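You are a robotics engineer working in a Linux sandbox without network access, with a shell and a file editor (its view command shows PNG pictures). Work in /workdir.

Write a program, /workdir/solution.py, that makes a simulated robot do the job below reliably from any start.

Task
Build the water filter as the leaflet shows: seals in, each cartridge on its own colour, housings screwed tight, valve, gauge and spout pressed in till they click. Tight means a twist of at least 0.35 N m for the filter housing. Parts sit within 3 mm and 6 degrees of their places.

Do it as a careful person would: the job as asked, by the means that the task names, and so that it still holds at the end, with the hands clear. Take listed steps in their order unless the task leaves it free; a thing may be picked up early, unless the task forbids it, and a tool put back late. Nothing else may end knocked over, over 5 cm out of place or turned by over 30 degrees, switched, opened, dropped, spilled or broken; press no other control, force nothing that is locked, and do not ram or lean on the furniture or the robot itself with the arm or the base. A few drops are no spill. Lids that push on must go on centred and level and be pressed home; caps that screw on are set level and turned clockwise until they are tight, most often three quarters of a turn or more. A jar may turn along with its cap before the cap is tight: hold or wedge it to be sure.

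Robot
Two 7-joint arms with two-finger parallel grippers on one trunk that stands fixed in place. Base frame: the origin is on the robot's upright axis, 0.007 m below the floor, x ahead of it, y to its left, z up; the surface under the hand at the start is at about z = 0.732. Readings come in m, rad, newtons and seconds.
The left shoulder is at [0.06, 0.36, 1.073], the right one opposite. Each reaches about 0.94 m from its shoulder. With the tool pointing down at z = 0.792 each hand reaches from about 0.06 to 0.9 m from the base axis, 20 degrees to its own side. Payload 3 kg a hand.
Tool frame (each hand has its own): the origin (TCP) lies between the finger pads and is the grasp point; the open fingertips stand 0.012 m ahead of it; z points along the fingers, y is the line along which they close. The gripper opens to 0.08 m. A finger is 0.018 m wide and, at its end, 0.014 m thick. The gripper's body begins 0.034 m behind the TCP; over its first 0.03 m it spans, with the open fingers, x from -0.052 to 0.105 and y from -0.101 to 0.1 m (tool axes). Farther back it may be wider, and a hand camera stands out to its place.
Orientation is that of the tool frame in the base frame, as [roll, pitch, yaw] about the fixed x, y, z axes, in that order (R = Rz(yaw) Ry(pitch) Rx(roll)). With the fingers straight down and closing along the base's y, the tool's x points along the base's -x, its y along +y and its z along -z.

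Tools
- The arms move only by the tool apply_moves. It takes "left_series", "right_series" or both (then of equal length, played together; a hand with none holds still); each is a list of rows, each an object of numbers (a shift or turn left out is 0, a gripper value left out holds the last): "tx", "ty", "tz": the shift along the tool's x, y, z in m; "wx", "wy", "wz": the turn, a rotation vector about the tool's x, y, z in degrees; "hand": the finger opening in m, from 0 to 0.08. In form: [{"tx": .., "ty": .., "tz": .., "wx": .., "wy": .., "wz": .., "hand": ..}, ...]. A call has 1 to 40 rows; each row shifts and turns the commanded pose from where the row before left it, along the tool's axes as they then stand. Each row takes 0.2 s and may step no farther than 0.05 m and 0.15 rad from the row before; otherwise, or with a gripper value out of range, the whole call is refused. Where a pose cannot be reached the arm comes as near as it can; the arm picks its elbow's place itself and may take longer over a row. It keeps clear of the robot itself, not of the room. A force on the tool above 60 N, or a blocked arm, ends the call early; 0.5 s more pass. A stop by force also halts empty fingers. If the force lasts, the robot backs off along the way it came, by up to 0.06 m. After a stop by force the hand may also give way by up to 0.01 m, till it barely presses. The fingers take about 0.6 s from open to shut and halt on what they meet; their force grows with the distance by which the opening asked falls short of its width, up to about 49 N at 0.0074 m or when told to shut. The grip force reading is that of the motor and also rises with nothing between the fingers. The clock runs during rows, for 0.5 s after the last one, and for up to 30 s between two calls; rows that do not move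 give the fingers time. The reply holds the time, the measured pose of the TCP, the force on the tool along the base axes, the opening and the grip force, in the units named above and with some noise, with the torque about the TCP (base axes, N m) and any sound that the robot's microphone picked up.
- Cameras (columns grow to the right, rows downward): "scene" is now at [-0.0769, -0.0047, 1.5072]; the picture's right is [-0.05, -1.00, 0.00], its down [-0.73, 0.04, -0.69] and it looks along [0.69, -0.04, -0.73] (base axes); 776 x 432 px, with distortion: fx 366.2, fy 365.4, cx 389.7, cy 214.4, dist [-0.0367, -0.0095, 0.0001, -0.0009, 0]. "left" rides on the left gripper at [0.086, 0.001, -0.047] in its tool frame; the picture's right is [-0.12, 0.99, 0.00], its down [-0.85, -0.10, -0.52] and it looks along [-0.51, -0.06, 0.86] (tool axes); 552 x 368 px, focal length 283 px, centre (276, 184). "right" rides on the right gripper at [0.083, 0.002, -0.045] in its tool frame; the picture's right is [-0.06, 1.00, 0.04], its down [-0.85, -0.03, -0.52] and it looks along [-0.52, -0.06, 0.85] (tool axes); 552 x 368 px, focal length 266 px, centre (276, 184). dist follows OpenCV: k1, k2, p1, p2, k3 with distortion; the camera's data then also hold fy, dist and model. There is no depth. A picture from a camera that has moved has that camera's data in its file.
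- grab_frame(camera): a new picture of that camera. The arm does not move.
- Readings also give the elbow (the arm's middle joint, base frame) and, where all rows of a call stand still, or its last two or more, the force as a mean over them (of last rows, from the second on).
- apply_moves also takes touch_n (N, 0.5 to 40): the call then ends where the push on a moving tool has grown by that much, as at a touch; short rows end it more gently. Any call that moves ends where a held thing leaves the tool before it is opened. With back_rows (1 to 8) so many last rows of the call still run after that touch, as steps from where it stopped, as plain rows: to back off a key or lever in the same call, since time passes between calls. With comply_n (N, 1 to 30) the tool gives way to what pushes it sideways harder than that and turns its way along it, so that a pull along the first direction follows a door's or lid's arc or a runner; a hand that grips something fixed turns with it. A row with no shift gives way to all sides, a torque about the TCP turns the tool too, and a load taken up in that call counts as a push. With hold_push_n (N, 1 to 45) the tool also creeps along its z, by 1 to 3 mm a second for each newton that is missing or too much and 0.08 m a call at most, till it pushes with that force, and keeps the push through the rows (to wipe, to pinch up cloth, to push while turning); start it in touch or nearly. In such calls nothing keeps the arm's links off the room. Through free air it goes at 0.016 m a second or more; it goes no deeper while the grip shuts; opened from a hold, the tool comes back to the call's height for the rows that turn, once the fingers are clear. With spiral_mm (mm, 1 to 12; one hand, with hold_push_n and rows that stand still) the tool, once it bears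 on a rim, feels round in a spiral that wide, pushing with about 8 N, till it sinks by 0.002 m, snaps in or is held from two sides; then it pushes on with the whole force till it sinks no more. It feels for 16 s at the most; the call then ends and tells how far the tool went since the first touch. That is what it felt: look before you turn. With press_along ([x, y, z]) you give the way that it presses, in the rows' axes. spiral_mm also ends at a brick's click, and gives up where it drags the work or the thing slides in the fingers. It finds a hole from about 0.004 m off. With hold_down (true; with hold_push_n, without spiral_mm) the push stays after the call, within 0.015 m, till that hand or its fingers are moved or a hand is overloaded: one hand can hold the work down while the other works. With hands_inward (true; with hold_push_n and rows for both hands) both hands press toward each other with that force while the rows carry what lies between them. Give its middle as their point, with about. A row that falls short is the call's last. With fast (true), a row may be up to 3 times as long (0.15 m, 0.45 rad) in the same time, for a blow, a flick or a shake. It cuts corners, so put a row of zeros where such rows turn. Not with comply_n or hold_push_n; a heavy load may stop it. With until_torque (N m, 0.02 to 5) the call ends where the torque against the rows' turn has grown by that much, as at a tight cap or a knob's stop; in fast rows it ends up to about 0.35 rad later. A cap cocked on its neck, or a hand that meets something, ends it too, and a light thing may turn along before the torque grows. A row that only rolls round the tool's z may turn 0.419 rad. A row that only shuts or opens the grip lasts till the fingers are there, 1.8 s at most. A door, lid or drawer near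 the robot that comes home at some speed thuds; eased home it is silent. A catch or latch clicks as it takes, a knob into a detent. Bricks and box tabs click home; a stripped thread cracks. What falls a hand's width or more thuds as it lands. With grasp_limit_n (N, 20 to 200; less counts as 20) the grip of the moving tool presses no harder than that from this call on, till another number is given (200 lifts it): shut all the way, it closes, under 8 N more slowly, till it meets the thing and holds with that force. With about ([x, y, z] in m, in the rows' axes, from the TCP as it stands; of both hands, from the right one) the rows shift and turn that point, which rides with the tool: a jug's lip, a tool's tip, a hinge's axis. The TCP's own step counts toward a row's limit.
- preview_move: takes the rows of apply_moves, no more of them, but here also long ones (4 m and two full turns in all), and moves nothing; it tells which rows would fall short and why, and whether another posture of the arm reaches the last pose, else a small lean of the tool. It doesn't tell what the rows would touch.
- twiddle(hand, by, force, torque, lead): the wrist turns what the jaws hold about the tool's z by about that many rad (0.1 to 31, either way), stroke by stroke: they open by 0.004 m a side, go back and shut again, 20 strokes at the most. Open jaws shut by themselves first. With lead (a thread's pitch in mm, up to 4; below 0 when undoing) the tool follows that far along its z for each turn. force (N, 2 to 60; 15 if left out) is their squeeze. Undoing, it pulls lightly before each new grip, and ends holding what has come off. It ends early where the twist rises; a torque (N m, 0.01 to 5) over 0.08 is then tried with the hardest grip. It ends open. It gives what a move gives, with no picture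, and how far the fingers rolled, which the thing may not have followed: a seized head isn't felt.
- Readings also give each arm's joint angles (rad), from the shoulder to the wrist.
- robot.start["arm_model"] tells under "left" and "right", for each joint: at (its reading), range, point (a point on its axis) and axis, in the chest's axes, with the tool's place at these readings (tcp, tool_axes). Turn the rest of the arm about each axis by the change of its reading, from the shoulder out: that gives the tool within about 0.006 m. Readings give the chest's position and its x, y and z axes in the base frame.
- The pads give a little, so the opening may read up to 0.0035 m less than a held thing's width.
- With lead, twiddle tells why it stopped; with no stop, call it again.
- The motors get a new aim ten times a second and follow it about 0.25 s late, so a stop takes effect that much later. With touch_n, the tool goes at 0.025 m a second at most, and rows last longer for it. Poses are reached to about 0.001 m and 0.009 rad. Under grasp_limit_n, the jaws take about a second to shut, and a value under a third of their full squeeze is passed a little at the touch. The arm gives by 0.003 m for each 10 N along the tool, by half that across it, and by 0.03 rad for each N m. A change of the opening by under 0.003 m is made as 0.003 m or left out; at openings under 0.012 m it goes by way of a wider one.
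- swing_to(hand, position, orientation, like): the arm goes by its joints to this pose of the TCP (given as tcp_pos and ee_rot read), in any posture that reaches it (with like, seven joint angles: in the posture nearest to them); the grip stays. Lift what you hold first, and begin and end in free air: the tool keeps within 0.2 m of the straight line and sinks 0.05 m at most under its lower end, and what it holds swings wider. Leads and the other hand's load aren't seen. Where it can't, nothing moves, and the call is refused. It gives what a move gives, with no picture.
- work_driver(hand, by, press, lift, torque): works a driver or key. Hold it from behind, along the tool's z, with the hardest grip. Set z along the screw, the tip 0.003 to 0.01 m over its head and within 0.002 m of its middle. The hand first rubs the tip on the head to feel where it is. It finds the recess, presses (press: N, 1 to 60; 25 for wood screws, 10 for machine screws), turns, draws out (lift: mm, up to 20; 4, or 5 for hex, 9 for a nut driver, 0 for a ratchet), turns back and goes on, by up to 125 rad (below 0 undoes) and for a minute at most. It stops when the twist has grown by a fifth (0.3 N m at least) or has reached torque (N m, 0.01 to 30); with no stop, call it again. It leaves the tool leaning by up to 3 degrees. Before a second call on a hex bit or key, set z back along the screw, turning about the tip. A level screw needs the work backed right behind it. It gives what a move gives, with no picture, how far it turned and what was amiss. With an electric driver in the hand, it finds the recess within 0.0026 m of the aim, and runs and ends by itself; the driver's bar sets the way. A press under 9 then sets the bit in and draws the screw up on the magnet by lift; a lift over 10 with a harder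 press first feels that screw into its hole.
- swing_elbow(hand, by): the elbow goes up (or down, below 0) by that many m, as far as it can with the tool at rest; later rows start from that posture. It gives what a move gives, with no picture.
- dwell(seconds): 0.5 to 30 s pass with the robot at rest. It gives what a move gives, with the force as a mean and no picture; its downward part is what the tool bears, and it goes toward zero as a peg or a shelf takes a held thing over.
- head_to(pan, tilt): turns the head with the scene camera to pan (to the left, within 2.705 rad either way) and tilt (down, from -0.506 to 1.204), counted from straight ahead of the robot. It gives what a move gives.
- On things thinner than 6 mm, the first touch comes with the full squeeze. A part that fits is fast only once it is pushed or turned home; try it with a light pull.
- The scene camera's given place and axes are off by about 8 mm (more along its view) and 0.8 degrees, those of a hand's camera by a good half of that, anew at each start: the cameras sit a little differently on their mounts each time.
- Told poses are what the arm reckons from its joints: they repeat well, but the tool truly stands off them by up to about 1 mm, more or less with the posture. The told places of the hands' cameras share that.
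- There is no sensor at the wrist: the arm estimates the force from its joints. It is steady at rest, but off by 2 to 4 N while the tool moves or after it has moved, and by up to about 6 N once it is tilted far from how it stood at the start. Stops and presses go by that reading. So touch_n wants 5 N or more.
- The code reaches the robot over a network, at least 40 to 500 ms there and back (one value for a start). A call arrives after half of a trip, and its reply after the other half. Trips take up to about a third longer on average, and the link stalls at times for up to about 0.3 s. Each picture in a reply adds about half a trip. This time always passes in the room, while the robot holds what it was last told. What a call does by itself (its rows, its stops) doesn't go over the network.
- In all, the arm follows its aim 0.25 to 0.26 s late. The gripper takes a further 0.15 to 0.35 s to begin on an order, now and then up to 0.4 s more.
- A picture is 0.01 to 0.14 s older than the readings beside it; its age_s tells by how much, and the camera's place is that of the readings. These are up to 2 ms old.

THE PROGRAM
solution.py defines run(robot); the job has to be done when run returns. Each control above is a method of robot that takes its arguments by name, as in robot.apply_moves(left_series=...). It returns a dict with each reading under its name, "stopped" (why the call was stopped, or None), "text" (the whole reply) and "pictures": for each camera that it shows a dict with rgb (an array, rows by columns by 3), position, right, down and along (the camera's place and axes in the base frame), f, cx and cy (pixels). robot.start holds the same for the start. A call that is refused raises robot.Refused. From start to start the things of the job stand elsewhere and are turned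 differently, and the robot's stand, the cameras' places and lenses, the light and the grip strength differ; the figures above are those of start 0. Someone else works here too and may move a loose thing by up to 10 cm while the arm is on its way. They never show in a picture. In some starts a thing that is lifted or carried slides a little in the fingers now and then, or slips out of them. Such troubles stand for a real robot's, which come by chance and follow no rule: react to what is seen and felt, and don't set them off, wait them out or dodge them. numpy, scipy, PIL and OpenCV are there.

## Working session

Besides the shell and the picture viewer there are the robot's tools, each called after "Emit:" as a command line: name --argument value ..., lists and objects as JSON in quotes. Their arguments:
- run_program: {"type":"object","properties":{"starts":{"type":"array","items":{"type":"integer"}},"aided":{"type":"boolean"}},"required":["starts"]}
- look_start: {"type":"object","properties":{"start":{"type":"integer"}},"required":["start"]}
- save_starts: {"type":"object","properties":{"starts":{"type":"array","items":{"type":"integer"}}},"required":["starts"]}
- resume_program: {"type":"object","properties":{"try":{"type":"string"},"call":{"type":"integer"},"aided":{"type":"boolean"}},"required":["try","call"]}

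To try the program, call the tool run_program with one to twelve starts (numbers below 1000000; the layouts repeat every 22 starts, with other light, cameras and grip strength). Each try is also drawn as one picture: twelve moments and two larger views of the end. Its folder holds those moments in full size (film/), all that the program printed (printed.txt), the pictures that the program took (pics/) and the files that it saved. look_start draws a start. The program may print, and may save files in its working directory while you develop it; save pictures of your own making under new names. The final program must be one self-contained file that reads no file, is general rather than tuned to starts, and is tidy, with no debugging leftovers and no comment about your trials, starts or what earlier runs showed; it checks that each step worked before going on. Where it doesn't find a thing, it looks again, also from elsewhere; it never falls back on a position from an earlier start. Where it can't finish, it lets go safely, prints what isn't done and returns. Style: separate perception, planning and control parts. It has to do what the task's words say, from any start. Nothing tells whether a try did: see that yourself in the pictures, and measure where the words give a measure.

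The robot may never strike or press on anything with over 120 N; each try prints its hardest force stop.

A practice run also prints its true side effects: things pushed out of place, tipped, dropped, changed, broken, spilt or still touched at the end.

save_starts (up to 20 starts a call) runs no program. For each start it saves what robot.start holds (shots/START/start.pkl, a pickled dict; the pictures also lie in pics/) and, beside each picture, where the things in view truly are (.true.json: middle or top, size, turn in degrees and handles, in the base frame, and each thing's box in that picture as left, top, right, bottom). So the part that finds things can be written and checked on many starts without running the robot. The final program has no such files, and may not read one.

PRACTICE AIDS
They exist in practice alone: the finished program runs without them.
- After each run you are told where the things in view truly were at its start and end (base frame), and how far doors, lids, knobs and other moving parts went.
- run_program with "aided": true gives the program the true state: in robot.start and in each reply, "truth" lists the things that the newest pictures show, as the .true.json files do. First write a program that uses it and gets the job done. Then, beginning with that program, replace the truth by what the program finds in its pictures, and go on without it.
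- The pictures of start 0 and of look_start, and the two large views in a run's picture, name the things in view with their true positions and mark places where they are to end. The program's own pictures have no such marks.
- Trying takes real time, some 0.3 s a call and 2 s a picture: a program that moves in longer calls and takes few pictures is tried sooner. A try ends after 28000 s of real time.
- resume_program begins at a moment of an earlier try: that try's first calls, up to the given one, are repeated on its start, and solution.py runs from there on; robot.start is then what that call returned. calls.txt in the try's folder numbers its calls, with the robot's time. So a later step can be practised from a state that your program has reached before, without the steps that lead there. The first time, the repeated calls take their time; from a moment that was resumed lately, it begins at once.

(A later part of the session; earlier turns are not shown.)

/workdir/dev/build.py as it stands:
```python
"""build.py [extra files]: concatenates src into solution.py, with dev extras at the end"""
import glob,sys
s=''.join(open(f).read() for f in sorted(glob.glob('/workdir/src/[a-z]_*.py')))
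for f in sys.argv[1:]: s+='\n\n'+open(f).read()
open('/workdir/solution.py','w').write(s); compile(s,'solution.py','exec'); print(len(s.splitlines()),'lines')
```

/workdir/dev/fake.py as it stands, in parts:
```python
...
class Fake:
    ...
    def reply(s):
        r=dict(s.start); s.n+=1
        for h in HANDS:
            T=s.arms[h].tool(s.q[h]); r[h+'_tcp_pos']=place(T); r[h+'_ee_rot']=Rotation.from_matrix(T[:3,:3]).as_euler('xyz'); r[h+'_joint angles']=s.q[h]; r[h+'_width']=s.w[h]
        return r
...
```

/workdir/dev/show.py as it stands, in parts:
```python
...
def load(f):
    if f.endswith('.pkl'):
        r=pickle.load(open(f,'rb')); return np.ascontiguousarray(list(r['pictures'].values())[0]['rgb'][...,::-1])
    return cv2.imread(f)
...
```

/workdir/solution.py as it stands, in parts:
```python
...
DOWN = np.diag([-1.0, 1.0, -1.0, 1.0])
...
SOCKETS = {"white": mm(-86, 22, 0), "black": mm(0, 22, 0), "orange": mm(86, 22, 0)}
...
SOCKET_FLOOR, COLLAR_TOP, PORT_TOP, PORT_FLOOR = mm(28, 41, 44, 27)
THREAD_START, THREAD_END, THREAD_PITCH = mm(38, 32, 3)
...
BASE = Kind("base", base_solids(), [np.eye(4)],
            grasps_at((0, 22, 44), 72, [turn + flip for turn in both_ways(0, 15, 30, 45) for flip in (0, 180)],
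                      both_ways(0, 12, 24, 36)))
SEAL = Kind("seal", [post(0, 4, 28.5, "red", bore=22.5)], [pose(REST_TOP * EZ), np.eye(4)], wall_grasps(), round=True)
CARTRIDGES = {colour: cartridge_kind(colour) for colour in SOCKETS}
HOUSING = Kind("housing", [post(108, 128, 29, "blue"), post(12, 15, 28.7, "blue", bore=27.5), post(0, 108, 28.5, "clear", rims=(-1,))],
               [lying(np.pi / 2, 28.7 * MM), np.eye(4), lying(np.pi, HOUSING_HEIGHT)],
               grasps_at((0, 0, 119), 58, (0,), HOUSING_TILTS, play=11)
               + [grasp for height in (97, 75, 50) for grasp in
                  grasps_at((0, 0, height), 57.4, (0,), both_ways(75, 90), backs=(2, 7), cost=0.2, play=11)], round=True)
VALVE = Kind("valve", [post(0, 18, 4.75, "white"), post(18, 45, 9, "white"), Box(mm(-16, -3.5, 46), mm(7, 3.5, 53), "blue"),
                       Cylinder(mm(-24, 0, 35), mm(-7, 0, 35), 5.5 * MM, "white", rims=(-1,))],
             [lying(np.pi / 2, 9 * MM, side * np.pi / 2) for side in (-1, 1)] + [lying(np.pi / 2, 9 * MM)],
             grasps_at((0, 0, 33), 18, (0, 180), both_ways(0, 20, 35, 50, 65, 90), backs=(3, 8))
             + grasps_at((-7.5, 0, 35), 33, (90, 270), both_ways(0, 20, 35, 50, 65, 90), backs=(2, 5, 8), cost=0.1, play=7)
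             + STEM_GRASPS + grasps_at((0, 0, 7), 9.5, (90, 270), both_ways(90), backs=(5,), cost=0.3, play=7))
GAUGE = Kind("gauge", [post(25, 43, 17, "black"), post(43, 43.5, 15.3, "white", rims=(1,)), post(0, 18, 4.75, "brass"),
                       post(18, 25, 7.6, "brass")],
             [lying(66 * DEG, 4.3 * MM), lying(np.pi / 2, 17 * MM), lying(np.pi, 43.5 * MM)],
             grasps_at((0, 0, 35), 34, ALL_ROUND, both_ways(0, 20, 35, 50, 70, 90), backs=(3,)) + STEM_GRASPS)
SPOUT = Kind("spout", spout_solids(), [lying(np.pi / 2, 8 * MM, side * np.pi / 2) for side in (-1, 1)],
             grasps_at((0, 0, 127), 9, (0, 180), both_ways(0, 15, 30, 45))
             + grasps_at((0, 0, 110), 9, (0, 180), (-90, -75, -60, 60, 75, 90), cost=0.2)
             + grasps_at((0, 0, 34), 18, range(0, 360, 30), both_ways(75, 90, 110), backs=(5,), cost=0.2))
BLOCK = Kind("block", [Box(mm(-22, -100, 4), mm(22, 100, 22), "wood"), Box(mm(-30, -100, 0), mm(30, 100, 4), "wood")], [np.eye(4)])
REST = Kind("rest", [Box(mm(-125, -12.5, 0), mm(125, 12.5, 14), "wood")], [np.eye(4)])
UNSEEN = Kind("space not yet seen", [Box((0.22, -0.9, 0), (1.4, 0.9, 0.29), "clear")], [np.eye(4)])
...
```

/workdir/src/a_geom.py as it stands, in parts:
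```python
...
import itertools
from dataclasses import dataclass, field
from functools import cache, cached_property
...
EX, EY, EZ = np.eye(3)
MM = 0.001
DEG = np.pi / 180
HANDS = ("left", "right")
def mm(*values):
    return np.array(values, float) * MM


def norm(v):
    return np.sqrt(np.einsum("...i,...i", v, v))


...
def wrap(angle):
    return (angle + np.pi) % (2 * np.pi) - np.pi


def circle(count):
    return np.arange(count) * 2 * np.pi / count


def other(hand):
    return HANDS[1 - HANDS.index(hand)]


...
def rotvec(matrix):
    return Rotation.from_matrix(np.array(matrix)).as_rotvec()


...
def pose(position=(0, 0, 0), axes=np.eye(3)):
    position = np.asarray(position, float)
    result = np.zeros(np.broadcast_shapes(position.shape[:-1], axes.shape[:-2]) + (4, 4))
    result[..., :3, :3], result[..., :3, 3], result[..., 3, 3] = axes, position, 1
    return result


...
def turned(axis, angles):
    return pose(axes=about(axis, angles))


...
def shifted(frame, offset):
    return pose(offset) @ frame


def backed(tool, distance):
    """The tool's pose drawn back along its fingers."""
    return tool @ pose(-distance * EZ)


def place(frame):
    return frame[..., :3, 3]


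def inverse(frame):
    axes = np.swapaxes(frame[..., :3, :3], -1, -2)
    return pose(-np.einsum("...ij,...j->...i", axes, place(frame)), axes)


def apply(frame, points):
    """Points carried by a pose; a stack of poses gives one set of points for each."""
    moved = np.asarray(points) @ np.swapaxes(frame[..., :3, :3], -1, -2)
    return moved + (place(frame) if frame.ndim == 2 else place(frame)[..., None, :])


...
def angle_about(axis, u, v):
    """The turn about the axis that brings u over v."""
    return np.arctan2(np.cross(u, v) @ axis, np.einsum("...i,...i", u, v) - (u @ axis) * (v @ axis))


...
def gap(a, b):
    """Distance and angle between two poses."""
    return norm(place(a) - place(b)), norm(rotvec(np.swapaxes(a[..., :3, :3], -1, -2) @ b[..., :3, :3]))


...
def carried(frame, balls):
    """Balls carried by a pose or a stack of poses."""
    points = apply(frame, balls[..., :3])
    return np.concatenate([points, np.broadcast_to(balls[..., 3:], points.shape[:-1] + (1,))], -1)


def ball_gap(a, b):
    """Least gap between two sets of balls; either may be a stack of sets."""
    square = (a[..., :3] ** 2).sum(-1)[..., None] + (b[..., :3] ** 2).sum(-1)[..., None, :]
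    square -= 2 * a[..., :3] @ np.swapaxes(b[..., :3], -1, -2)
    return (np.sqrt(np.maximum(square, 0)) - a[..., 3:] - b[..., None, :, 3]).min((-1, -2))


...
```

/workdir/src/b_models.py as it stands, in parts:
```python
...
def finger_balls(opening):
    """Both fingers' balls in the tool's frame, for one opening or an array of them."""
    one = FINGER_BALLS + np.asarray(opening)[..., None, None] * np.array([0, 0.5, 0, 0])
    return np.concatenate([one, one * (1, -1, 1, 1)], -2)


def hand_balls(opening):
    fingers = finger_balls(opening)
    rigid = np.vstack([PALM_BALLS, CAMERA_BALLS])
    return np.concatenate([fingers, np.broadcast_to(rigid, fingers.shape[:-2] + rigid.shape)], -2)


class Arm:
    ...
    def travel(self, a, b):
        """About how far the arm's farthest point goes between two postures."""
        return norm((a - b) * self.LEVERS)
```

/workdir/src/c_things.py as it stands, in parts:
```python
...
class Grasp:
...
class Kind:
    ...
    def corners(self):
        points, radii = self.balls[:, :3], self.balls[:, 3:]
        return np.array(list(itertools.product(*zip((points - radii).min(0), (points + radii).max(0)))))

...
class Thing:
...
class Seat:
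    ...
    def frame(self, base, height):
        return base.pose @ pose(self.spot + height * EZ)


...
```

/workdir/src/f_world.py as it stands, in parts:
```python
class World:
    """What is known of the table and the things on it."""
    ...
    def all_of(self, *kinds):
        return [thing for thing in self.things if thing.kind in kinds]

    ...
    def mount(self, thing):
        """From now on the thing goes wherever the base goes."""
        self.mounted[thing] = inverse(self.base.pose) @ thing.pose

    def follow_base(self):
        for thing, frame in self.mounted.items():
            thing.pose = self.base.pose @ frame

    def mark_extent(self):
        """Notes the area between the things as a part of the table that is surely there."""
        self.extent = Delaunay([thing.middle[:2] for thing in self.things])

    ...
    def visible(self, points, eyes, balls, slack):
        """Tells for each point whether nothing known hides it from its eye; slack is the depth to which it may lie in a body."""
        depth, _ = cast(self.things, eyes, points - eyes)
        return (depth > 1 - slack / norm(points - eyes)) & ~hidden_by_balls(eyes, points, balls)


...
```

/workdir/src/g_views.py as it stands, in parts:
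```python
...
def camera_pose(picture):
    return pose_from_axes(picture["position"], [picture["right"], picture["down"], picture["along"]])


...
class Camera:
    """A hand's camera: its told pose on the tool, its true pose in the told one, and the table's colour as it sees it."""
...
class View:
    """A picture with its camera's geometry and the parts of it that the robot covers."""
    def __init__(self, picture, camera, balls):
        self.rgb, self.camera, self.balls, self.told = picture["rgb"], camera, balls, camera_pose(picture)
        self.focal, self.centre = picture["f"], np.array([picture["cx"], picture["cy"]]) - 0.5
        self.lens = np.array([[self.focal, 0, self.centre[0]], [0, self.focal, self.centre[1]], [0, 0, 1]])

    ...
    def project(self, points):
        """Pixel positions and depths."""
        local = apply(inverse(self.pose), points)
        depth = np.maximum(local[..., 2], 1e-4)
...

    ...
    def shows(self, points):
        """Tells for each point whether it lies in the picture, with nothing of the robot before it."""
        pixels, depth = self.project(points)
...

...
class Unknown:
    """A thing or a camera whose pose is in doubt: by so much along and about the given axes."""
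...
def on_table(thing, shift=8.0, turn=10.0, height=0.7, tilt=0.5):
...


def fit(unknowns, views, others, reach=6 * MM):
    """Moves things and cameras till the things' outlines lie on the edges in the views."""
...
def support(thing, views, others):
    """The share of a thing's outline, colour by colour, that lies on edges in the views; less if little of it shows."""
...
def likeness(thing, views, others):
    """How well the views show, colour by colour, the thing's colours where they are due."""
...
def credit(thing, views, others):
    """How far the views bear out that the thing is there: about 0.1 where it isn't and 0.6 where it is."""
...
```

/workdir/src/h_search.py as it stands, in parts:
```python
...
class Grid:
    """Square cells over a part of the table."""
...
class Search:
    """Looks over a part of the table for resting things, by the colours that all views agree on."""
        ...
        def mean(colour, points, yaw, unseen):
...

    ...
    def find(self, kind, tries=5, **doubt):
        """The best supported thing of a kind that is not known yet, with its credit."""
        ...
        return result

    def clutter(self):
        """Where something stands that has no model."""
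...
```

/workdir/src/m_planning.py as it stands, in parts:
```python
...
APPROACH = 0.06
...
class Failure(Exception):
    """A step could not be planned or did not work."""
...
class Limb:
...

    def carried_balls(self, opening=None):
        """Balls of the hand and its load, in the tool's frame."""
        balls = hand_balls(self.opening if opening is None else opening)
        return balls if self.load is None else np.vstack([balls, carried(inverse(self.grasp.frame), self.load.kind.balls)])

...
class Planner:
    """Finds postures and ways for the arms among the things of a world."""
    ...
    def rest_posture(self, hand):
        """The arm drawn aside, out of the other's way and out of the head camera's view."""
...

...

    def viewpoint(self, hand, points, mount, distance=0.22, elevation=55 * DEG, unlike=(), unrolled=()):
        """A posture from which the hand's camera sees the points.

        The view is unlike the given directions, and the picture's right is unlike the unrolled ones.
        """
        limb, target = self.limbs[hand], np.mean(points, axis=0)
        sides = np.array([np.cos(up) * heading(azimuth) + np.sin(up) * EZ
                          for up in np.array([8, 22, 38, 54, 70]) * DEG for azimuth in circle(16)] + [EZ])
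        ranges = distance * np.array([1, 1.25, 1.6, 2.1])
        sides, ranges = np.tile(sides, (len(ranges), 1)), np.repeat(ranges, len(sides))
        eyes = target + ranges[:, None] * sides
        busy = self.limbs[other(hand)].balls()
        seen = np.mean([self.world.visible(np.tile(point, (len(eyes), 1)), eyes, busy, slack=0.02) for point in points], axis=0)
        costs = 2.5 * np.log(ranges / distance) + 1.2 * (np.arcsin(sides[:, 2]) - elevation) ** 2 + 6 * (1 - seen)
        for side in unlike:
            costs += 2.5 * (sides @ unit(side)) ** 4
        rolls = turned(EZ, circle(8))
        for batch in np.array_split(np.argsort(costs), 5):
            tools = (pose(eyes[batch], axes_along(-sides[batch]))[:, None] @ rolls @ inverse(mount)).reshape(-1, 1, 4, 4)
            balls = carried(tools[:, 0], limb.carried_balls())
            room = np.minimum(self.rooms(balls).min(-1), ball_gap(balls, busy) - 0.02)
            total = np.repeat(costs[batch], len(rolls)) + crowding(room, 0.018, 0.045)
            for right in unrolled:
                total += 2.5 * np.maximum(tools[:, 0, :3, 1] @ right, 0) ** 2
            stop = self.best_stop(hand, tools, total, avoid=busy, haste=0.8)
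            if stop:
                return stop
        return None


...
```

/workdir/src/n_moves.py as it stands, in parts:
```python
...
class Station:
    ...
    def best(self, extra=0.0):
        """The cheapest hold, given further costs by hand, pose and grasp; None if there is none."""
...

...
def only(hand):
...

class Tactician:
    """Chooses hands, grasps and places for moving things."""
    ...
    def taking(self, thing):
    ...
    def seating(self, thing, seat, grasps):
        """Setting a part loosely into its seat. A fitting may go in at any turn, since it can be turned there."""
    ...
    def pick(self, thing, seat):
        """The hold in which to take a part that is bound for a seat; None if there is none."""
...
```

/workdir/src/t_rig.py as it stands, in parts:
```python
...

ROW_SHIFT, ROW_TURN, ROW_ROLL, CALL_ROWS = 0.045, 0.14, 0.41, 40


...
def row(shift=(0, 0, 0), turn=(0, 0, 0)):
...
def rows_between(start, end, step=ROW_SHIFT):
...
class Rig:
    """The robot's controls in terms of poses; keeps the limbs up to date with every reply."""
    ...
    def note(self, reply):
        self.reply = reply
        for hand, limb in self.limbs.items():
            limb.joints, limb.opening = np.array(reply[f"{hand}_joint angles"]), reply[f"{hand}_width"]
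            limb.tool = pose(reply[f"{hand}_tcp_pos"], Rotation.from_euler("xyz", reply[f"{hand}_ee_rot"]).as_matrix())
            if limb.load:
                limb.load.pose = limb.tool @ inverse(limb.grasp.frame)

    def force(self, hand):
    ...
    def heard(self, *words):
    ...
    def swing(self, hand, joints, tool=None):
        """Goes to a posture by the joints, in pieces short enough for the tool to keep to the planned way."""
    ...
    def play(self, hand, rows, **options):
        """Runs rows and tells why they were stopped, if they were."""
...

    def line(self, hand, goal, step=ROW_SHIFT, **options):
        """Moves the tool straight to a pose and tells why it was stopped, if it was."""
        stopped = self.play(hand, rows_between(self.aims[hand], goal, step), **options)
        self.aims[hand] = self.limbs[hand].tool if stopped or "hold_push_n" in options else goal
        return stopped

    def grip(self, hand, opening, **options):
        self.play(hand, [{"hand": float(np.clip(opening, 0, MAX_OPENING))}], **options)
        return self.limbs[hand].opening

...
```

View /workdir/dev/a.png

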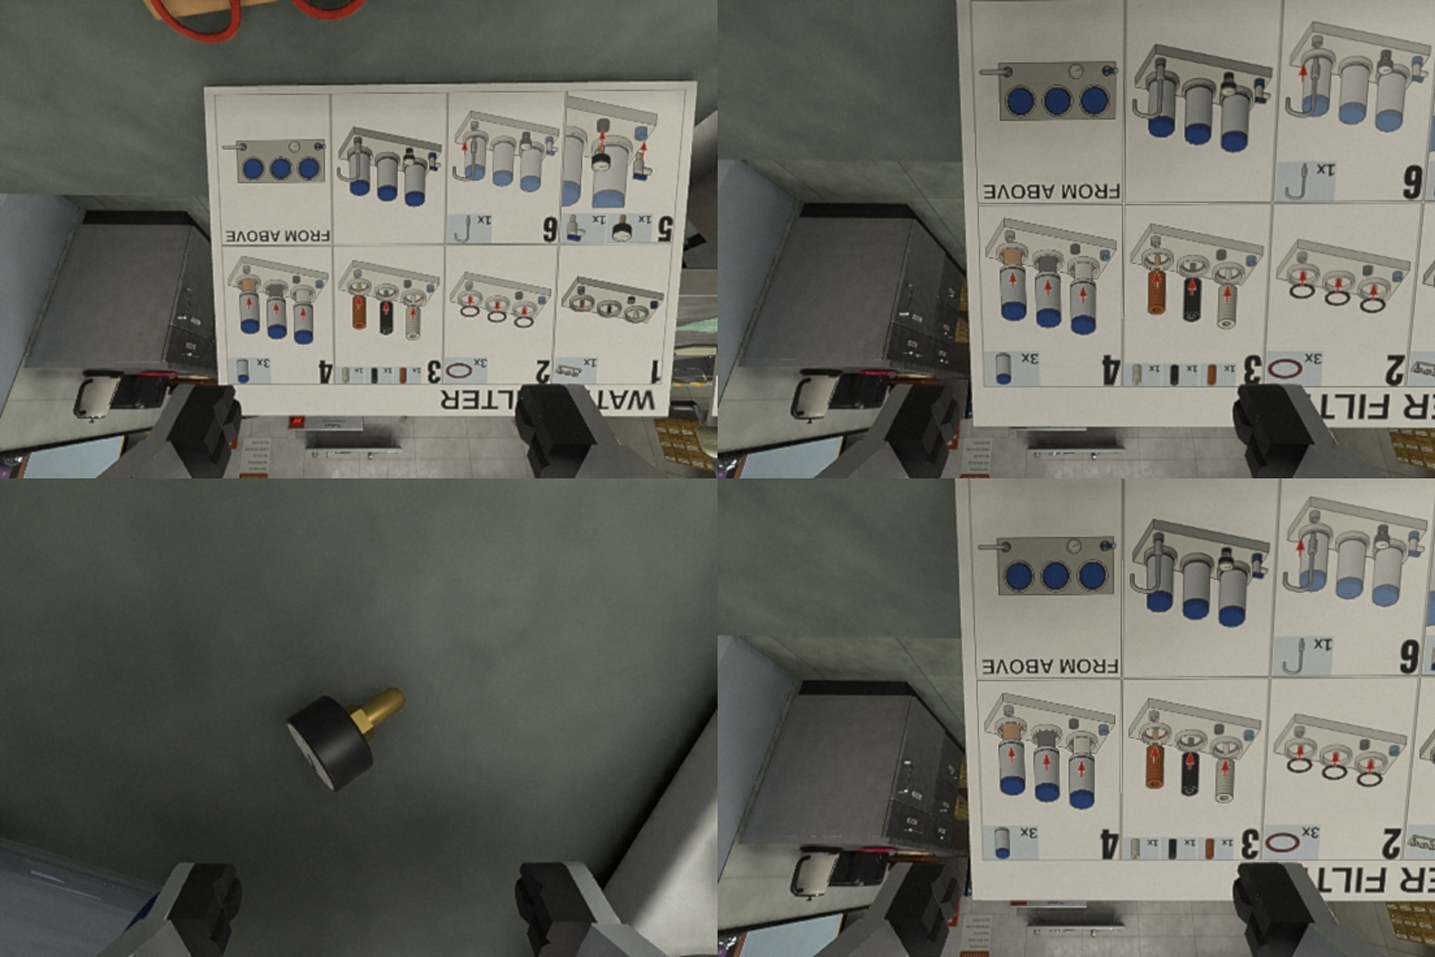

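```bash
cd /workdir && python - <<'EOF'
p='/workdir/src/a_geom.py'; s=open(p).read()
s=s.replace("from dataclasses import dataclass, field","from dataclasses import dataclass, field, replace")
s=s.replace('''def backed(tool''','''def raised(frame, height):
    return shifted(frame, height * EZ)


def backed(tool''')
open(p,'w').write(s)

p='/workdir/src/g_views.py'; s=open(p).read()
s=s.replace('''        self.rgb, self.camera, self.balls, self.told = picture["rgb"], camera, balls, camera_pose(picture)
''','''        self.picture, self.camera, self.balls = picture, camera, balls
        self.rgb, self.told = picture["rgb"], camera_pose(picture)
''')
open(p,'w').write(s)

p='/workdir/src/m_planning.py'; s=open(p).read()
s=s.replace('''    def carried_balls(self, opening=None):
        """Balls of the hand and its load, in the tool's frame."""
        balls = hand_balls(self.opening if opening is None else opening)
''','''    def put(self, tool):
        self.tool = tool
        if self.load:
            self.load.pose = tool @ inverse(self.grasp.frame)

    def carried_balls(self):
        """Balls of the hand and its load, in the tool's frame."""
        balls = hand_balls(self.opening)
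''')
s=s.replace("unlike=(), unrolled=()):","unlike=(), unrolled=(), work=()):")
s=s.replace('''        The view is unlike the given directions, and the picture's right is unlike the unrolled ones.
''','''        The view is unlike the given directions, and the picture's right is unlike the unrolled ones.
        It leaves the other arm room for the postures of its work.
''')
s=s.replace('''        busy = self.limbs[other(hand)].balls()
        seen = np.mean([self.world.visible(np.tile(point, (len(eyes), 1)), eyes, busy, slack=0.02) for point in points], axis=0)
''','''        worker = replace(self.limbs[other(hand)], load=None)
        busy = np.vstack(worker.balls(np.vstack([worker.joints, *work])))
        seen = np.mean([self.world.visible(np.tile(point, (len(eyes), 1)), eyes, busy, slack=0.025) for point in points], axis=0)
''')
open(p,'w').write(s)

p='/workdir/src/t_rig.py'; s=open(p).read()
s=s.replace('''            limb.tool = pose(reply[f"{hand}_tcp_pos"], Rotation.from_euler("xyz", reply[f"{hand}_ee_rot"]).as_matrix())
            if limb.load:
                limb.load.pose = limb.tool @ inverse(limb.grasp.frame)
''','''            limb.put(pose(reply[f"{hand}_tcp_pos"], Rotation.from_euler("xyz", reply[f"{hand}_ee_rot"]).as_matrix()))
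''')
a=s.index('    def line('); b=s.index('    def grip(')
s=s[:a]+'''    def line(self, hand, *goals, step=ROW_SHIFT, **options):
        """Moves the tool straight from pose to pose and tells why it was stopped, if it was."""
        rows = [piece for start, end in zip((self.aims[hand], *goals), goals) for piece in rows_between(start, end, step)]
        stopped = self.play(hand, rows, **options)
        self.aims[hand] = self.limbs[hand].tool if stopped else goals[-1]
        return stopped

    def settle(self, hand, goal, point):
        """Makes up for the little by which the arm misses a pose, at the point that matters."""
        for _ in range(3):
            miss = point - apply(self.limbs[hand].tool @ inverse(goal), point)
            if norm(miss) < 0.6 * MM or self.line(hand, shifted(self.aims[hand], miss)):
                break

    def press(self, hand, goal, force):
        """Aims as far below a pose as the arm gives under the force."""
        give = GIVE * force * (EZ + goal[:3, 2] * goal[2, 2])
        return self.line(hand, shifted(goal, -give), step=3 * MM, touch_n=float(min(force + 15, 40)))

'''+s[b:]
s=s.replace("ROW_SHIFT, ROW_TURN, ROW_ROLL, CALL_ROWS = 0.045, 0.14, 0.41, 40","ROW_SHIFT, ROW_TURN, ROW_ROLL, CALL_ROWS = 0.045, 0.14, 0.41, 40\nGIVE = 0.15 * MM")
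s=s.replace('''    def grip(self''','''    def roll(self, hand, angle, step=ROW_ROLL, **options):
        """Rolls the tool about its own axis; tells how far it got and why it was stopped, if it was."""
        limb, count = self.limbs[hand], int(abs(angle) / step) + 1
        tool, wrist = limb.tool, limb.joints[6]
        stopped = self.play(hand, [row(turn=angle / count * EZ)] * count, **options)
        about_right = np.sign(angle) * abs(limb.joints[6] - wrist)
        rolled = about_right + wrap(angle_about(tool[:3, 2], tool[:3, 0], limb.tool[:3, 0]) - about_right)
        self.aims[hand] = limb.tool if stopped else self.aims[hand] @ turned(EZ, angle)
        return rolled, stopped

    def grip(self''')
open(p,'w').write(s)
EOF
cat > src/u_scout.py <<'EOF'


class Mover:
    """Takes the arms through free space."""

    def __init__(self, rig, planner):
        self.rig, self.planner = rig, planner

    def follow(self, hand, joints, tool=None):
        route = self.planner.route(hand, joints)
        for index, posture in enumerate(route or (), 1):
            self.rig.swing(hand, posture, tool if index == len(route) else None)
        return route is not None

    def park(self, hand):
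        limb, rest = self.rig.limbs[hand], self.planner.rest_posture(hand)
        return limb.arm.travel(limb.joints, rest) < 0.05 or self.follow(hand, rest)

    def go(self, hand, joints, tool, then=()):
        """Goes to a posture. The other arm makes way, also for the postures that come then."""
        limbs = self.rig.limbs
        crowded = ball_gap(limbs[hand].balls(np.vstack([joints, *then])), limbs[other(hand)].balls()).min() < 0.012
        if crowded or not self.follow(hand, joints, tool):
            if not (self.park(other(hand)) and self.follow(hand, joints, tool)):
                raise Failure(f"the {hand} arm finds no way")


NOMINAL_TABLE = 0.73
WHOLE_TABLE, WORK_AREA = ((0.22, -0.95), (1.2, 0.95)), ((0.25, -0.72), (1.05, 0.65))
STOCK = {BLOCK: 1, SEAL: 3, REST: 1, HOUSING: 3, **dict.fromkeys(CARTRIDGES.values(), 1), VALVE: 1, GAUGE: 1, SPOUT: 1}


class Scout:
    """Takes pictures with the hands' cameras and keeps the world in step with them."""

    def __init__(self, rig, planner, mover):
        self.rig, self.planner, self.mover, self.world = rig, planner, mover, planner.world
        self.cameras = {hand: Camera(inverse(limb.tool) @ camera_pose(rig.robot.start["pictures"][hand]))
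                        for hand, limb in rig.limbs.items()}

    def view(self, hand):
        limb, camera, picture = self.rig.limbs[hand], self.cameras[hand], self.rig.picture(hand)
        limb.put(camera_pose(picture) @ inverse(camera.mount))
        bare = replace(self.rig.limbs[other(hand)], load=None)
        return View(picture, camera, np.vstack([carried(limb.tool, finger_balls(limb.opening)), bare.balls()]))

    def post(self, hand, points, **wishes):
        """Brings a hand's camera to where it sees the points; tells whether that could be done."""
        stop = self.planner.viewpoint(hand, points, self.cameras[hand].mount, **wishes)
        return stop is not None and self.mover.follow(hand, stop.joints[0], stop.tools[0])

    def eye(self, hand):
        return self.rig.limbs[hand].tool @ self.cameras[hand].mount

    def survey(self):
        """Views from above that cover the table."""
        views = []
        for hand, side in zip(HANDS, (1, -1)):
            self.mover.park(other(hand))
            for x, y in ((0.55, 0.62), (0.45, 0.36), (0.8, 0.36), (0.8, 0.1), (0.45, 0.1)):
                if self.post(hand, [(x, side * y - 0.04, self.world.table)], distance=0.43, elevation=85 * DEG):
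                    views.append(self.view(hand))
        return views

    def circle_base(self):
        """Close views of the base from several sides, with the cameras turned several ways."""
        views, base = [], self.world.base
        for hand in HANDS[::-1]:
            self.mover.park(other(hand))
            sides, rights = [], []
            for elevation in (35, 45, 75):
                if self.post(hand, apply(base.pose, list(SOCKETS.values())) + COLLAR_TOP * EZ, distance=0.23,
                             elevation=elevation * DEG, unlike=sides, unrolled=rights):
                    views.append(self.view(hand))
                    sides.append(place(self.eye(hand)) - base.middle)
                    rights.append(self.eye(hand)[:3, 0])
        return views

    def calibrate(self, views, *reaches):
        """Finds how the cameras truly sit on the hands, by the base; gives the views anew."""
        base, told = self.world.base, [Unknown(camera, 3, 0.3) for camera in self.cameras.values()]
        for reach in reaches:
            fit([on_table(base, 15, 8, 12, 0.1), *told], views, self.world.things, reach * MM)
        self.world.table = base.pose[2, 3]
        return [View(view.picture, view.camera, view.balls) for view in views]

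    def take_stock(self):
        """Finds everything on the table."""
        world = self.world
        world.things = [Thing(UNSEEN, pose(world.table * EZ))]
        for hand, tool in self.rig.aims.items():
            if tool[2, 3] < world.table + 0.35:
                self.rig.line(hand, raised(tool, world.table + 0.36 - tool[2, 3]))
        views = self.survey()
        for camera in self.cameras.values():
            camera.grey = table_colour([view for view in views if view.camera is camera], world.table)
        trust, base = Search(views, world, *WHOLE_TABLE).find(BASE, 3, height=12)
        if trust < DOUBTFUL:
            raise Failure("the base is not to be seen")
        world.things = [base]
        views = self.calibrate(views, 15, 5)
        self.find_missing(views)
        close = self.circle_base()
        views = self.calibrate(close + views, 6, 3)
        for thing in world.things[1:]:
            fit([on_table(thing, height=3)], views, world.things)
        world.mark_extent()

    def find_missing(self, views):
        world = self.world
        self.find_leaflets(views, 1)
        for kind, count in STOCK.items():
            for _ in range(count - len(world.all_of(kind))):
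                search = Search(views, world, *WORK_AREA)
                trust, thing = search.find(kind)
                if kind is SPOUT and world.all_of(BLOCK):
                    holes = world.all_of(BLOCK)[0].pose @ turned(EZ, circle(2)) @ SPOUT_IN_BLOCK
                    trust, thing = search.best([(1, Thing(SPOUT, frame)) for frame in holes], tilt=3)
                if trust > DOUBTFUL:
                    world.things.append(thing)
        self.find_leaflets(views, 2)
        world.clutter = Search(views, world, *WHOLE_TABLE).clutter()

    def find_leaflets(self, views, count):
        while len(self.world.all_of(LEAFLET)) < count:
            trust, leaflet = Search(views, self.world, *WHOLE_TABLE).find(LEAFLET)
            if trust < 0.28:
                break
            self.world.things.append(leaflet)

    def refresh(self, thing, views, height=1.0):
        """Brings the pose of a thing that lies on the table or sits on the base up to date."""
        world = self.world
        if thing in world.mounted:
            self.refresh(world.base, views)
            fit([on_table(thing, 1, 15, height, 2)], views, world.things, 4 * MM)
            world.mount(thing)
        else:
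            fit([on_table(thing)], views, world.things, 8 * MM)
            world.follow_base()
        if credit(thing, views, world.things) < 0.05:
            raise Failure(f"the {thing.kind.name} is not where it was")

    def measure_load(self, hand, watched, reach):
        """Measures how a hand holds its load, and where the base stands against it."""
        limb, world = self.rig.limbs[hand], self.world
        views = [self.view(other(hand))] * watched + [self.view(hand)]
        unknowns = [Unknown(limb.load, (5, 1, 5), (3, 8, 3), limb.tool), on_table(world.base, 5, 3, 1.5, 0.3)]
        if watched:
            views[0].camera = replace(views[0].camera)
            unknowns.append(Unknown(views[0].camera, 0.8, 0.1))
        fit(unknowns, views, world.things, reach)
        world.follow_base()
        limb.grasp = replace(limb.grasp, frame=inverse(limb.load.pose) @ limb.tool)
        return views
EOF
cat >> src/g_views.py <<'EOF'


def table_colour(views, height):
    points = Grid((0.42, -0.4), (0.85, 0.35), 0.01).points(height).reshape(-1, 3)
    return np.median(np.vstack([view.rgb[tuple(view.project(points[view.shows(points)])[0].astype(int).T[::-1])] for view in views]), 0)
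EOF
cat > src/v_skills.py <<'EOF'


FEEL = 8.0
PRESS_GRASP = Grasp(pose(16 * MM * EZ) @ DOWN, 15 * MM, 23 * MM)


class Builder:
    """Handles the parts."""

    def __init__(self, robot):
        self.rig, self.world = Rig(robot), World(NOMINAL_TABLE)
        self.planner = Planner(self.world, self.rig.limbs)
        self.tactician, self.mover = Tactician(self.planner), Mover(self.rig, self.planner)
        self.scout = Scout(self.rig, self.planner, self.mover)
        self.parts = {}

    def come_to(self, thing, hold, opening):
        """Brings the open hand before a thing and looks at it; gives the hold's poses for where it truly is."""
        self.rig.grip(hold.hand, opening)
        self.mover.go(hold.hand, hold.joints[0], hold.tools[0], hold.joints)
        expected = thing.pose
        self.scout.refresh(thing, [self.scout.view(hold.hand)])
        return thing.pose @ inverse(expected) @ hold.tools

    def close_on(self, thing, hold, tool):
        rig, hand = self.rig, hold.hand
        if rig.line(hand, backed(tool, 0.04), tool, touch_n=FEEL) and gap(rig.limbs[hand].tool, tool)[0] > 3 * MM:
            raise Failure(f"the fingers met something on their way to the {thing.kind.name}")
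        width = rig.grip(hand, 0)
        if not -4 * MM < width - hold.grasp.width < 3 * MM:
            raise Failure(f"the {thing.kind.name} is not properly between the fingers")

    def let_go(self, hand, grasp):
        limb = self.rig.limbs[hand]
        limb.load = None
        self.rig.grip(hand, grasp.release)
        self.rig.line(hand, backed(limb.tool, APPROACH))

    def take(self, thing, hold):
        tools = self.come_to(thing, hold, hold.grasp.opening)
        self.close_on(thing, hold, tools[1])
        limb = self.rig.limbs[hold.hand]
        limb.load, limb.grasp = thing, hold.grasp
        if self.rig.line(hold.hand, tools[2], step=0.02):
            raise Failure(f"the {thing.kind.name} did not come along")

    def set_down(self, hold):
        self.mover.go(hold.hand, hold.joints[2], hold.tools[2], hold.joints)
        self.rig.line(hold.hand, raised(hold.tools[1], -1 * MM), touch_n=FEEL)
        self.let_go(hold.hand, hold.grasp)

    def fetch(self, seat):
        """Gets a part into a hand that can set it into the seat, and gives that hand."""
        for _ in range(4):
            loose = [thing for thing in self.world.all_of(seat.kind) if thing not in self.world.mounted]
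            if seat.kind is HOUSING:
                loose.sort(key=lambda thing: -self.tactician.taking(thing).costs.min())
            for thing in loose:
                hold, detour = self.tactician.pick(thing, seat)
                if hold:
                    break
            else:
                raise Failure(f"no {seat.kind.name} can be taken")
            self.take(thing, hold)
            if not detour:
                return hold.hand
            self.set_down(detour)
        raise Failure(f"the {seat.kind.name} cannot be got into a useful hold")

    def set_in(self, hand, seat):
        rig, limb, base = self.rig, self.rig.limbs[hand], self.world.base
        part = limb.load
        hold = self.tactician.seating(part, seat, [limb.grasp]).best(only(hand))
        spin = inverse(seat.frame(base, seat.loose)) @ hold.frame

        def goal(height):
            return seat.frame(base, height) @ spin @ limb.grasp.frame

        self.mover.go(hand, hold.joints[2], hold.tools[2], hold.joints)
        points = place(seat.frame(base, seat.mouth)) + mm(2, 14)[:, None] * EZ
        watched = self.scout.post(other(hand), points, elevation=28 * DEG, work=hold.joints, unlike=[place(hold.tools[1] @ self.scout.cameras[hand].mount) - points[0], hold.tools[1][:3, 0]])
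        self.scout.measure_load(hand, watched, 8 * MM)
        hover = seat.mouth + 4 * MM
        if rig.line(hand, goal(seat.clear - 0.01), goal(hover), step=0.02):
            raise Failure("met something")
        for _ in range(3):
            self.scout.measure_load(hand, watched, 3 * MM)
            miss = gap(part.pose, seat.frame(base, hover) @ spin)
            if miss[0] > 0.6 * MM or miss[1] > DEG:
                rig.line(hand, goal(hover) @ inverse(limb.tool) @ rig.aims[hand])
                rig.settle(hand, goal(hover), place(seat.frame(base, hover)))
            if miss[0] < 2.5 * MM and miss[1] < 2 * DEG:
                break
        rig.line(hand, raised(rig.aims[hand], seat.loose - hover - 1 * MM), step=3 * MM, touch_n=FEEL)
        if part.pose[2, 3] - base.pose[2, 3] > seat.loose + 2.5 * MM:
            raise Failure(f"the {seat.name} did not go in")
        self.parts[seat] = part
        self.world.mount(part)

    def press_seal(self, seal, seat):
        seal.pose = seat.frame(self.world.base, seat.mouth + 3 * MM)
        hold, _ = self.tactician.stroke(seal, np.pi / 2, [PRESS_GRASP])
        tools = self.come_to(self.world.base, hold, PRESS_GRASP.opening)
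        for way in (tools[1:2], tools[1:-1]):
            self.rig.line(hold.hand, *way)
            self.rig.press(hold.hand, raised(way[-1], seat.home - seat.mouth - 3 * MM), 18)
        self.rig.line(hold.hand, tools[-1])
        seal.pose = seat.frame(self.world.base, seat.home)
        self.world.mount(seal)
        return hold.hand

    def screw(self, housing, seat):
        rig = self.rig
        hold, stroke = self.tactician.stroke(housing, -4.3, [grasp for grasp in HOUSING.grasps if grasp.tilt < DEG])
        hand = hold.hand
        tool = self.come_to(housing, hold, hold.grasp.release)[1]
        self.close_on(housing, hold, tool)
        total = 0.0
        while total < 20:
            start = rig.aims[hand]
            rig.line(hand, raised(start, -3 * MM))
            fast = np.clip(10 - total, 0, -stroke)
            rolled, stopped = rig.roll(hand, fast, until_torque=0.5) if fast > 0 else (0, None)
            if not stopped and fast < -stroke:
                more, stopped = rig.roll(hand, -stroke - fast, 0.08, until_torque=0.5)
                rolled += more
            total += rolled
            print("rolled", rolled, total)
            if stopped:
                break
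            rig.grip(hand, hold.grasp.release)
            rig.roll(hand, stroke)
            rig.line(hand, raised(start, -rolled * THREAD_PITCH / (2 * np.pi)))
            rig.grip(hand, 0)
        self.let_go(hand, hold.grasp)
        housing.pose = seat.frame(self.world.base, seat.home)
        self.world.mount(housing)
        return hand

    def click(self, hand, part, seat):
        limb = self.rig.limbs[hand]
        goal = raised(limb.tool, seat.home - seat.loose)
        for force in (15, 25, 35, 45):
            self.rig.press(hand, goal, force)
            if self.rig.heard("snap", "click"):
                break
        else:
            raise Failure(f"the {seat.name} did not click")
        self.rig.line(hand, goal)

    def twist_left(self, part, seat):
        return angle_about(EZ, part.pose[:3, 0], self.world.base.pose[:3, 0])

    def fill(self, seat):
        hand = self.fetch(seat)
        self.set_in(hand, seat)
        part, grasp = self.parts[seat], self.rig.limbs[hand].grasp
        if seat.kind in FITTINGS:
            if seat.kind is GAUGE:
                part.pose = seat.frame(self.world.base, seat.loose)
            while abs(self.twist_left(part, seat)) > 3 * DEG:
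                self.let_go(hand, grasp)
                self.scout.refresh(part, [self.scout.view(hand)])
                hold, angle = self.tactician.stroke(part, self.twist_left(part, seat), part.kind.grasps)
                hand, grasp = hold.hand, hold.grasp
                tools = self.come_to(part, hold, grasp.release)
                self.close_on(part, hold, tools[1])
                self.rig.line(hand, *tools[2:-1])
                part.pose = part.pose @ turned(EZ, angle)
                self.world.mount(part)
            self.click(hand, part, seat)
            part.pose = seat.frame(self.world.base, seat.home)
            self.world.mount(part)
        self.let_go(hand, grasp)
        if seat.kind is SEAL:
            hand = self.press_seal(part, seat)
        if seat.kind is HOUSING:
            hand = self.screw(part, seat)
        self.scout.refresh(part, [self.scout.view(hand)], height=5)

    def build(self):
        self.scout.take_stock()
        for seat in SEATS:
            self.fill(seat)
        for hand in HANDS:
            self.mover.park(hand)


def run(robot):
    Builder(robot).build()
EOF
cat > dev/x_rec.py <<'EOF'
# ---- development only: records every call and prints what perception found
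import pickle,time,traceback,os
np.set_printoptions(precision=2,suppress=True,linewidth=200)
LOG=[]
def log(*a):
    s=' '.join(str(x) for x in a); LOG.append(s); _logf.write(s+'\n'); _logf.flush()
def brief(name,kw,r):
    if name=='grab_frame': return 'pic '+kw['camera']
    h=kw.get('hand') or ('left' if 'left_series' in kw else 'right'); rows=kw.get(h+'_series',[])
    what='swing' if name=='swing_to' else 'grip %.0f'%(rows[0]['hand']*1e3) if len(rows)==1 and list(rows[0])==['hand'] else 'rows%d'%len(rows) if rows else name
    opt={k:v for k,v in kw.items() if k in('touch_n','until_torque','hold_push_n','spiral_mm')}
    extra=[l for l in r['text'].split('\n') if not l.startswith(('t:','left_','right_','chest','head pan'))]
    return f"{h[0]} {what} {opt or ''} t{r['t']:.0f} p{np.array(r[h+'_tcp_pos'])*1e3} F{np.array(r[h+'_contact_force'])} T{np.array(r[h+'_ft_torque'])} w{r[h+'_width']*1e3:.1f} q{np.array(r[h+'_joint angles'])} {extra or ''}"
class Rec:
    def __init__(s,robot): s.r=robot; s.start=robot.start; s.Refused=robot.Refused; s.n=0; s.truth=[]; s.f=None if hasattr(robot,'replay') else open('rec.pkl','wb'); s.save(('start',{},robot.start))
    def save(s,x):
        if s.f:
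            n,k,r=x
            if isinstance(r,dict) and r.get('pictures'): r=dict(r,pictures={c:dict(p,rgb=cv2.imencode('.png',p['rgb'],[cv2.IMWRITE_PNG_COMPRESSION,1])[1]) for c,p in r['pictures'].items()})
            pickle.dump((n,k,r),s.f); s.f.flush()
    def __getattr__(s,name):
        def f(**kw):
            s.n+=1
            try: r=getattr(s.r,name)(**kw)
            except s.Refused as e: s.save((name,kw,str(e))); log(s.n,'REFUSED',name,e); raise
            s.save((name,kw,r)); log(s.n,brief(name,kw,r))
            if name=='grab_frame': s.truth=r.get('truth',[])
            return r
        return f
def rel(f): return '%s r%s'%(place(f)*1e3,rotvec(f[:3,:3])/DEG)
def tr(thing):
    c=apply(thing.pose,thing.kind.corners.mean(0)); ts=[t for t in REC.truth if thing.kind.name.split()[-1] in t['name'] and 'centre' in t]
    if not ts: return ''
    t=min(ts,key=lambda t:norm(t['centre']-c)); return 'TRUE-est %s yaw %s tilt %s'%((t['centre']-c)*1e3,t.get('yaw'),t.get('tilt'))
def hook(cls,name,after=None,before=None):
    f=getattr(cls,name)
    def g(s,*a,**k):
        b=before(s,*a,**k) if before else None
        r=None
        try: r=f(s,*a,**k); return r
        finally:
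            if after:
                try: after(s,b,r,*a,**k)
                except Exception: log('hook',traceback.format_exc())
    setattr(cls,name,g)
exec(open('/workdir/dev/hooks.py').read())
_run=run
def run(robot):
    global REC,_logf,print
    _logf=open('log.txt' if not hasattr(robot,'replay') else '/tmp/replay.txt','w'); REC=Rec(robot); t0=time.time(); c0=time.process_time()
    import builtins
    def print(*a): builtins.print(REC.n,*a); log('PRINT',*a)
    try: _run(REC)
    except Exception: print(traceback.format_exc()[-900:])
    print('real %.0f cpu %.0f'%(time.time()-t0,time.process_time()-c0))
EOF
cat > dev/hooks.py <<'EOF'
hook(Scout,'refresh',lambda s,b,r,t,views,**k: log('   refresh',t.kind.name,'moved',(t.middle-apply(b,t.kind.middle))*1e3,'%.1fdeg'%(gap(b,t.pose)[1]/DEG),'sup %.2f like %.2f'%(support(t,views,s.world.things),likeness(t,views,s.world.things)),rel(s.world.mounted[t]) if t in s.world.mounted else '',tr(t)),lambda s,t,*a,**k:t.pose)
def _ml(s,b,views,hand,*a,**k):
    l=s.rig.limbs[hand]; w=s.world
    if views: log('   load slid',rel(inverse(l.grasp.frame)@b),'in base',rel(inverse(w.base.pose)@l.load.pose),'sup',np.array([[support(t,[v],w.things) for v in views] for t in (l.load,w.base)]).ravel(),'d',np.array([norm(place(v.pose)-place(l.load.pose)) for v in views]),tr(l.load))
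hook(Scout,'measure_load',_ml,lambda s,hand,*a,**k:s.rig.limbs[hand].grasp.frame)
hook(Scout,'calibrate',lambda s,b,r,*a: log('   cams',[rel(c.pose) for c in s.cameras.values()],'table %.4f'%s.world.table,tr(s.world.base)))
hook(Search,'best',lambda s,b,r,*a,**k: r and r[1] and log('   found',r[1].kind.name,'%.2f'%r[0],r[1].middle*1e3))
hook(Builder,'fill',None,lambda s,seat: log('=====',seat.name))
hook(Tactician,'pick',lambda s,b,r,*a: log('   pick',[h and '%s tilt %.0f w%.0f cost %.1f'%(h.hand,h.grasp.tilt/DEG,h.grasp.width*1e3,h.cost) for h in r]))
EOF
python dev/build.py dev/x_rec.py
```

```text
2101 lines
```

Emit:
run_program --starts '[18]' --aided true

```text
start 18: the program ran to its end; ended at 46 s after 28 calls; force stops 0; side effects: none; picture: runs/019_start18/film.png
truly, at the start (base frame, m): filter base middle [0.484, 0.163, 0.741], turned -17.0 degrees; red seal middle [0.716, 0.19, 0.732], turned -15.0 degrees; white sediment cartridge middle [0.594, 0.327, 0.766], turned 53.0 degrees; red seal middle [0.714, 0.105, 0.732], turned -22.0 degrees; black carbon cartridge middle [0.751, 0.28, 0.766], turned 26.0 degrees; red seal middle [0.708, 0.013, 0.732], turned -166.0 degrees; orange mineral cartridge middle [0.666, 0.326, 0.766], turned 112.0 degrees; filter housing middle [0.632, -0.047, 0.744], turned 70.0 degrees; filter housing middle [0.439, -0.257, 0.744], turned -77.0 degrees; filter housing middle [0.819, -0.105, 0.78], turned 152.0 degrees; inlet valve middle [0.425, -0.031, 0.724], turned -168.0 degrees; pressure gauge middle [0.741, -0.086, 0.729], turned -68.0 degrees; swan neck spout middle [0.746, -0.222, 0.799], turned -90.0 degrees; fittings block middle [0.676, -0.191, 0.727], turned -90.0 degrees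; cardamom cup middle [0.592, 0.399, 0.733], turned 51.0 degrees; chilli cup middle [0.68, 0.455, 0.733], turned -53.0 degrees
truly, at the end (base frame, m): filter base middle [0.484, 0.163, 0.741], turned -17.0 degrees; red seal middle [0.716, 0.19, 0.732], turned -15.0 degrees; white sediment cartridge middle [0.594, 0.327, 0.766], turned 53.0 degrees; red seal middle [0.714, 0.105, 0.732], turned -22.0 degrees; black carbon cartridge middle [0.751, 0.28, 0.766], turned 26.0 degrees; red seal middle [0.708, 0.013, 0.732], turned -166.0 degrees; orange mineral cartridge middle [0.666, 0.326, 0.766], turned 112.0 degrees; filter housing middle [0.632, -0.047, 0.744], turned 70.0 degrees; filter housing middle [0.439, -0.257, 0.744], turned -77.0 degrees; filter housing middle [0.819, -0.105, 0.78], turned 152.0 degrees; inlet valve middle [0.425, -0.031, 0.724], turned -168.0 degrees; pressure gauge middle [0.741, -0.086, 0.729], turned -68.0 degrees; swan neck spout middle [0.746, -0.222, 0.799], turned -90.0 degrees; fittings block middle [0.676, -0.191, 0.727], turned -90.0 degrees
28 Traceback (most recent call last):
  File "solution.py", line 2099, in run
    try: _run(REC)
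         ~~~~^^^^^
  File "solution.py", line 2044, in run
    Builder(robot).build()
    ~~~~~~~~~~~~~~~~~~~~^^
  File "solution.py", line 2036, in build
    self.scout.take_stock()
    ~~~~~~~~~~~~~~~~~~~~~^^
  File "solution.py", line 1798, in take_stock
    raise Failure("the base is not to be seen")
<run_path>.Failure: the base is not to be seen

28 real 35 cpu 2
```

```bash
cd /workdir && python - <<'EOF'
p='/workdir/src/u_scout.py'; s=open(p).read()
s=s.replace('''        trust, base = Search(views, world, *WHOLE_TABLE)''','''        world.things = []
        trust, base = Search(views, world, *WHOLE_TABLE)''')
open(p,'w').write(s)
EOF
cat > dev/replay.py <<'EOF'
"""replay.py RUN : runs the current src against a recording; log in /tmp/replay.txt"""
import glob,sys,pickle,cv2,numpy as np
for f in sorted(glob.glob('/workdir/src/[a-z]_*.py'))+['/workdir/dev/x_rec.py']: exec(compile(open(f).read(),f,'exec'),globals())
def records(run):
    out=[]
    with open(glob.glob(f'/workdir/runs/{run}*/rec.pkl')[0],'rb') as f:
        while True:
            try: out.append(pickle.load(f))
            except EOFError: return out
def decode(r):
    return dict(r,pictures={c:dict(p,rgb=cv2.imdecode(p['rgb'],1)) for c,p in r['pictures'].items()}) if isinstance(r,dict) and r.get('pictures') else r
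class End(BaseException): pass
class Replay:
    replay=True
    class Refused(Exception): pass
    def __init__(s,run,upto=None): s.R=records(run)[:upto]; s.start=decode(s.R[0][2]); s.i=0
    def __getattr__(s,name):
        def f(**kw):
            s.i+=1
            if s.i>=len(s.R): raise End(f'end of record at {s.i}: {name}')
            if s.R[s.i][0]!=name: raise End(f'diverged at {s.i}: {name} vs {s.R[s.i][0]}')
            if isinstance(s.R[s.i][2],str): raise s.Refused(s.R[s.i][2])
            return decode(s.R[s.i][2])
        return f
if __name__=='__main__':
    try: run(Replay(sys.argv[1]))
    except End as e: print(e)
EOF
cd dev; OMP_NUM_THREADS=1 python replay.py 019; tail -22 /tmp/replay.txt | cut -c1-200; cd ..; python dev/build.py dev/x_rec.py
```

```text
22 r swing  t38 p[ 757.  -369.8 1073.7] F[ 2.3 -0.5 -1.9] T[-0.05  0.19 -0.17] w80.0 q[ 0.21  0.3  -0.18  1.79 -0.54  0.76 -2.02] 
23 pic right
24 r swing  t40 p[ 748.2 -149.3 1073. ] F[ 2.2 -0.6  0.4] T[0.11 0.07 0.14] w80.0 q[ 0.1   0.32  0.23  1.82 -0.5   0.53 -2.52] 
25 pic right
26 r swing  t43 p[ 645.8 -162.6 1119.3] F[0.6 1.  0.5] T[0.12 0.03 0.1 ] w80.0 q[ 0.2   0.12  0.16  1.82 -0.15  1.09 -1.1 ] 
27 r swing  t45 p[ 501.6 -130.3 1073.3] F[1.6 0.3 0. ] T[0.18 0.1  0.06] w80.0 q[0.27 0.17 0.13 1.82 0.2  1.67 0.31] 
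28 pic right
PRINT Traceback (most recent call last):
  File "solution.py", line 2099, in run
    try: _run(REC)
         ~~~~^^^^^
  File "solution.py", line 2044, in run
    Builder(robot).build()
    ~~~~~~~~~~~~~~~~~~~~^^
  File "solution.py", line 2036, in build
    self.scout.take_stock()
    ~~~~~~~~~~~~~~~~~~~~~^^
  File "solution.py", line 1798, in take_stock
    raise Failure("the base is not to be seen")
<run_path>.Failure: the base is not to be seen

PRINT real 35 cpu 2
2102 linesTraceback (most recent call last):
  File "/workdir/dev/replay.py", line 26, in <module>
    try: run(Replay(sys.argv[1]))
             ~~~~~~^^^^^^^^^^^^^
  File "/workdir/dev/replay.py", line 16, in __init__
    def __init__(s,run,upto=None): s.R=records(run)[:upto]; s.start=decode(s.R[0][2]); s.i=0
                                       ~~~~~~~^^^^^
  File "/workdir/dev/replay.py", line 6, in records
    with open(glob.glob(f'/workdir/runs/{run}*/rec.pkl')[0],'rb') as f:
              ~~~~~~~~~~~~~~~~~~~~~~~~~~~~~~~~~~~~~~~~~~^^^
IndexError: list index out of range
```

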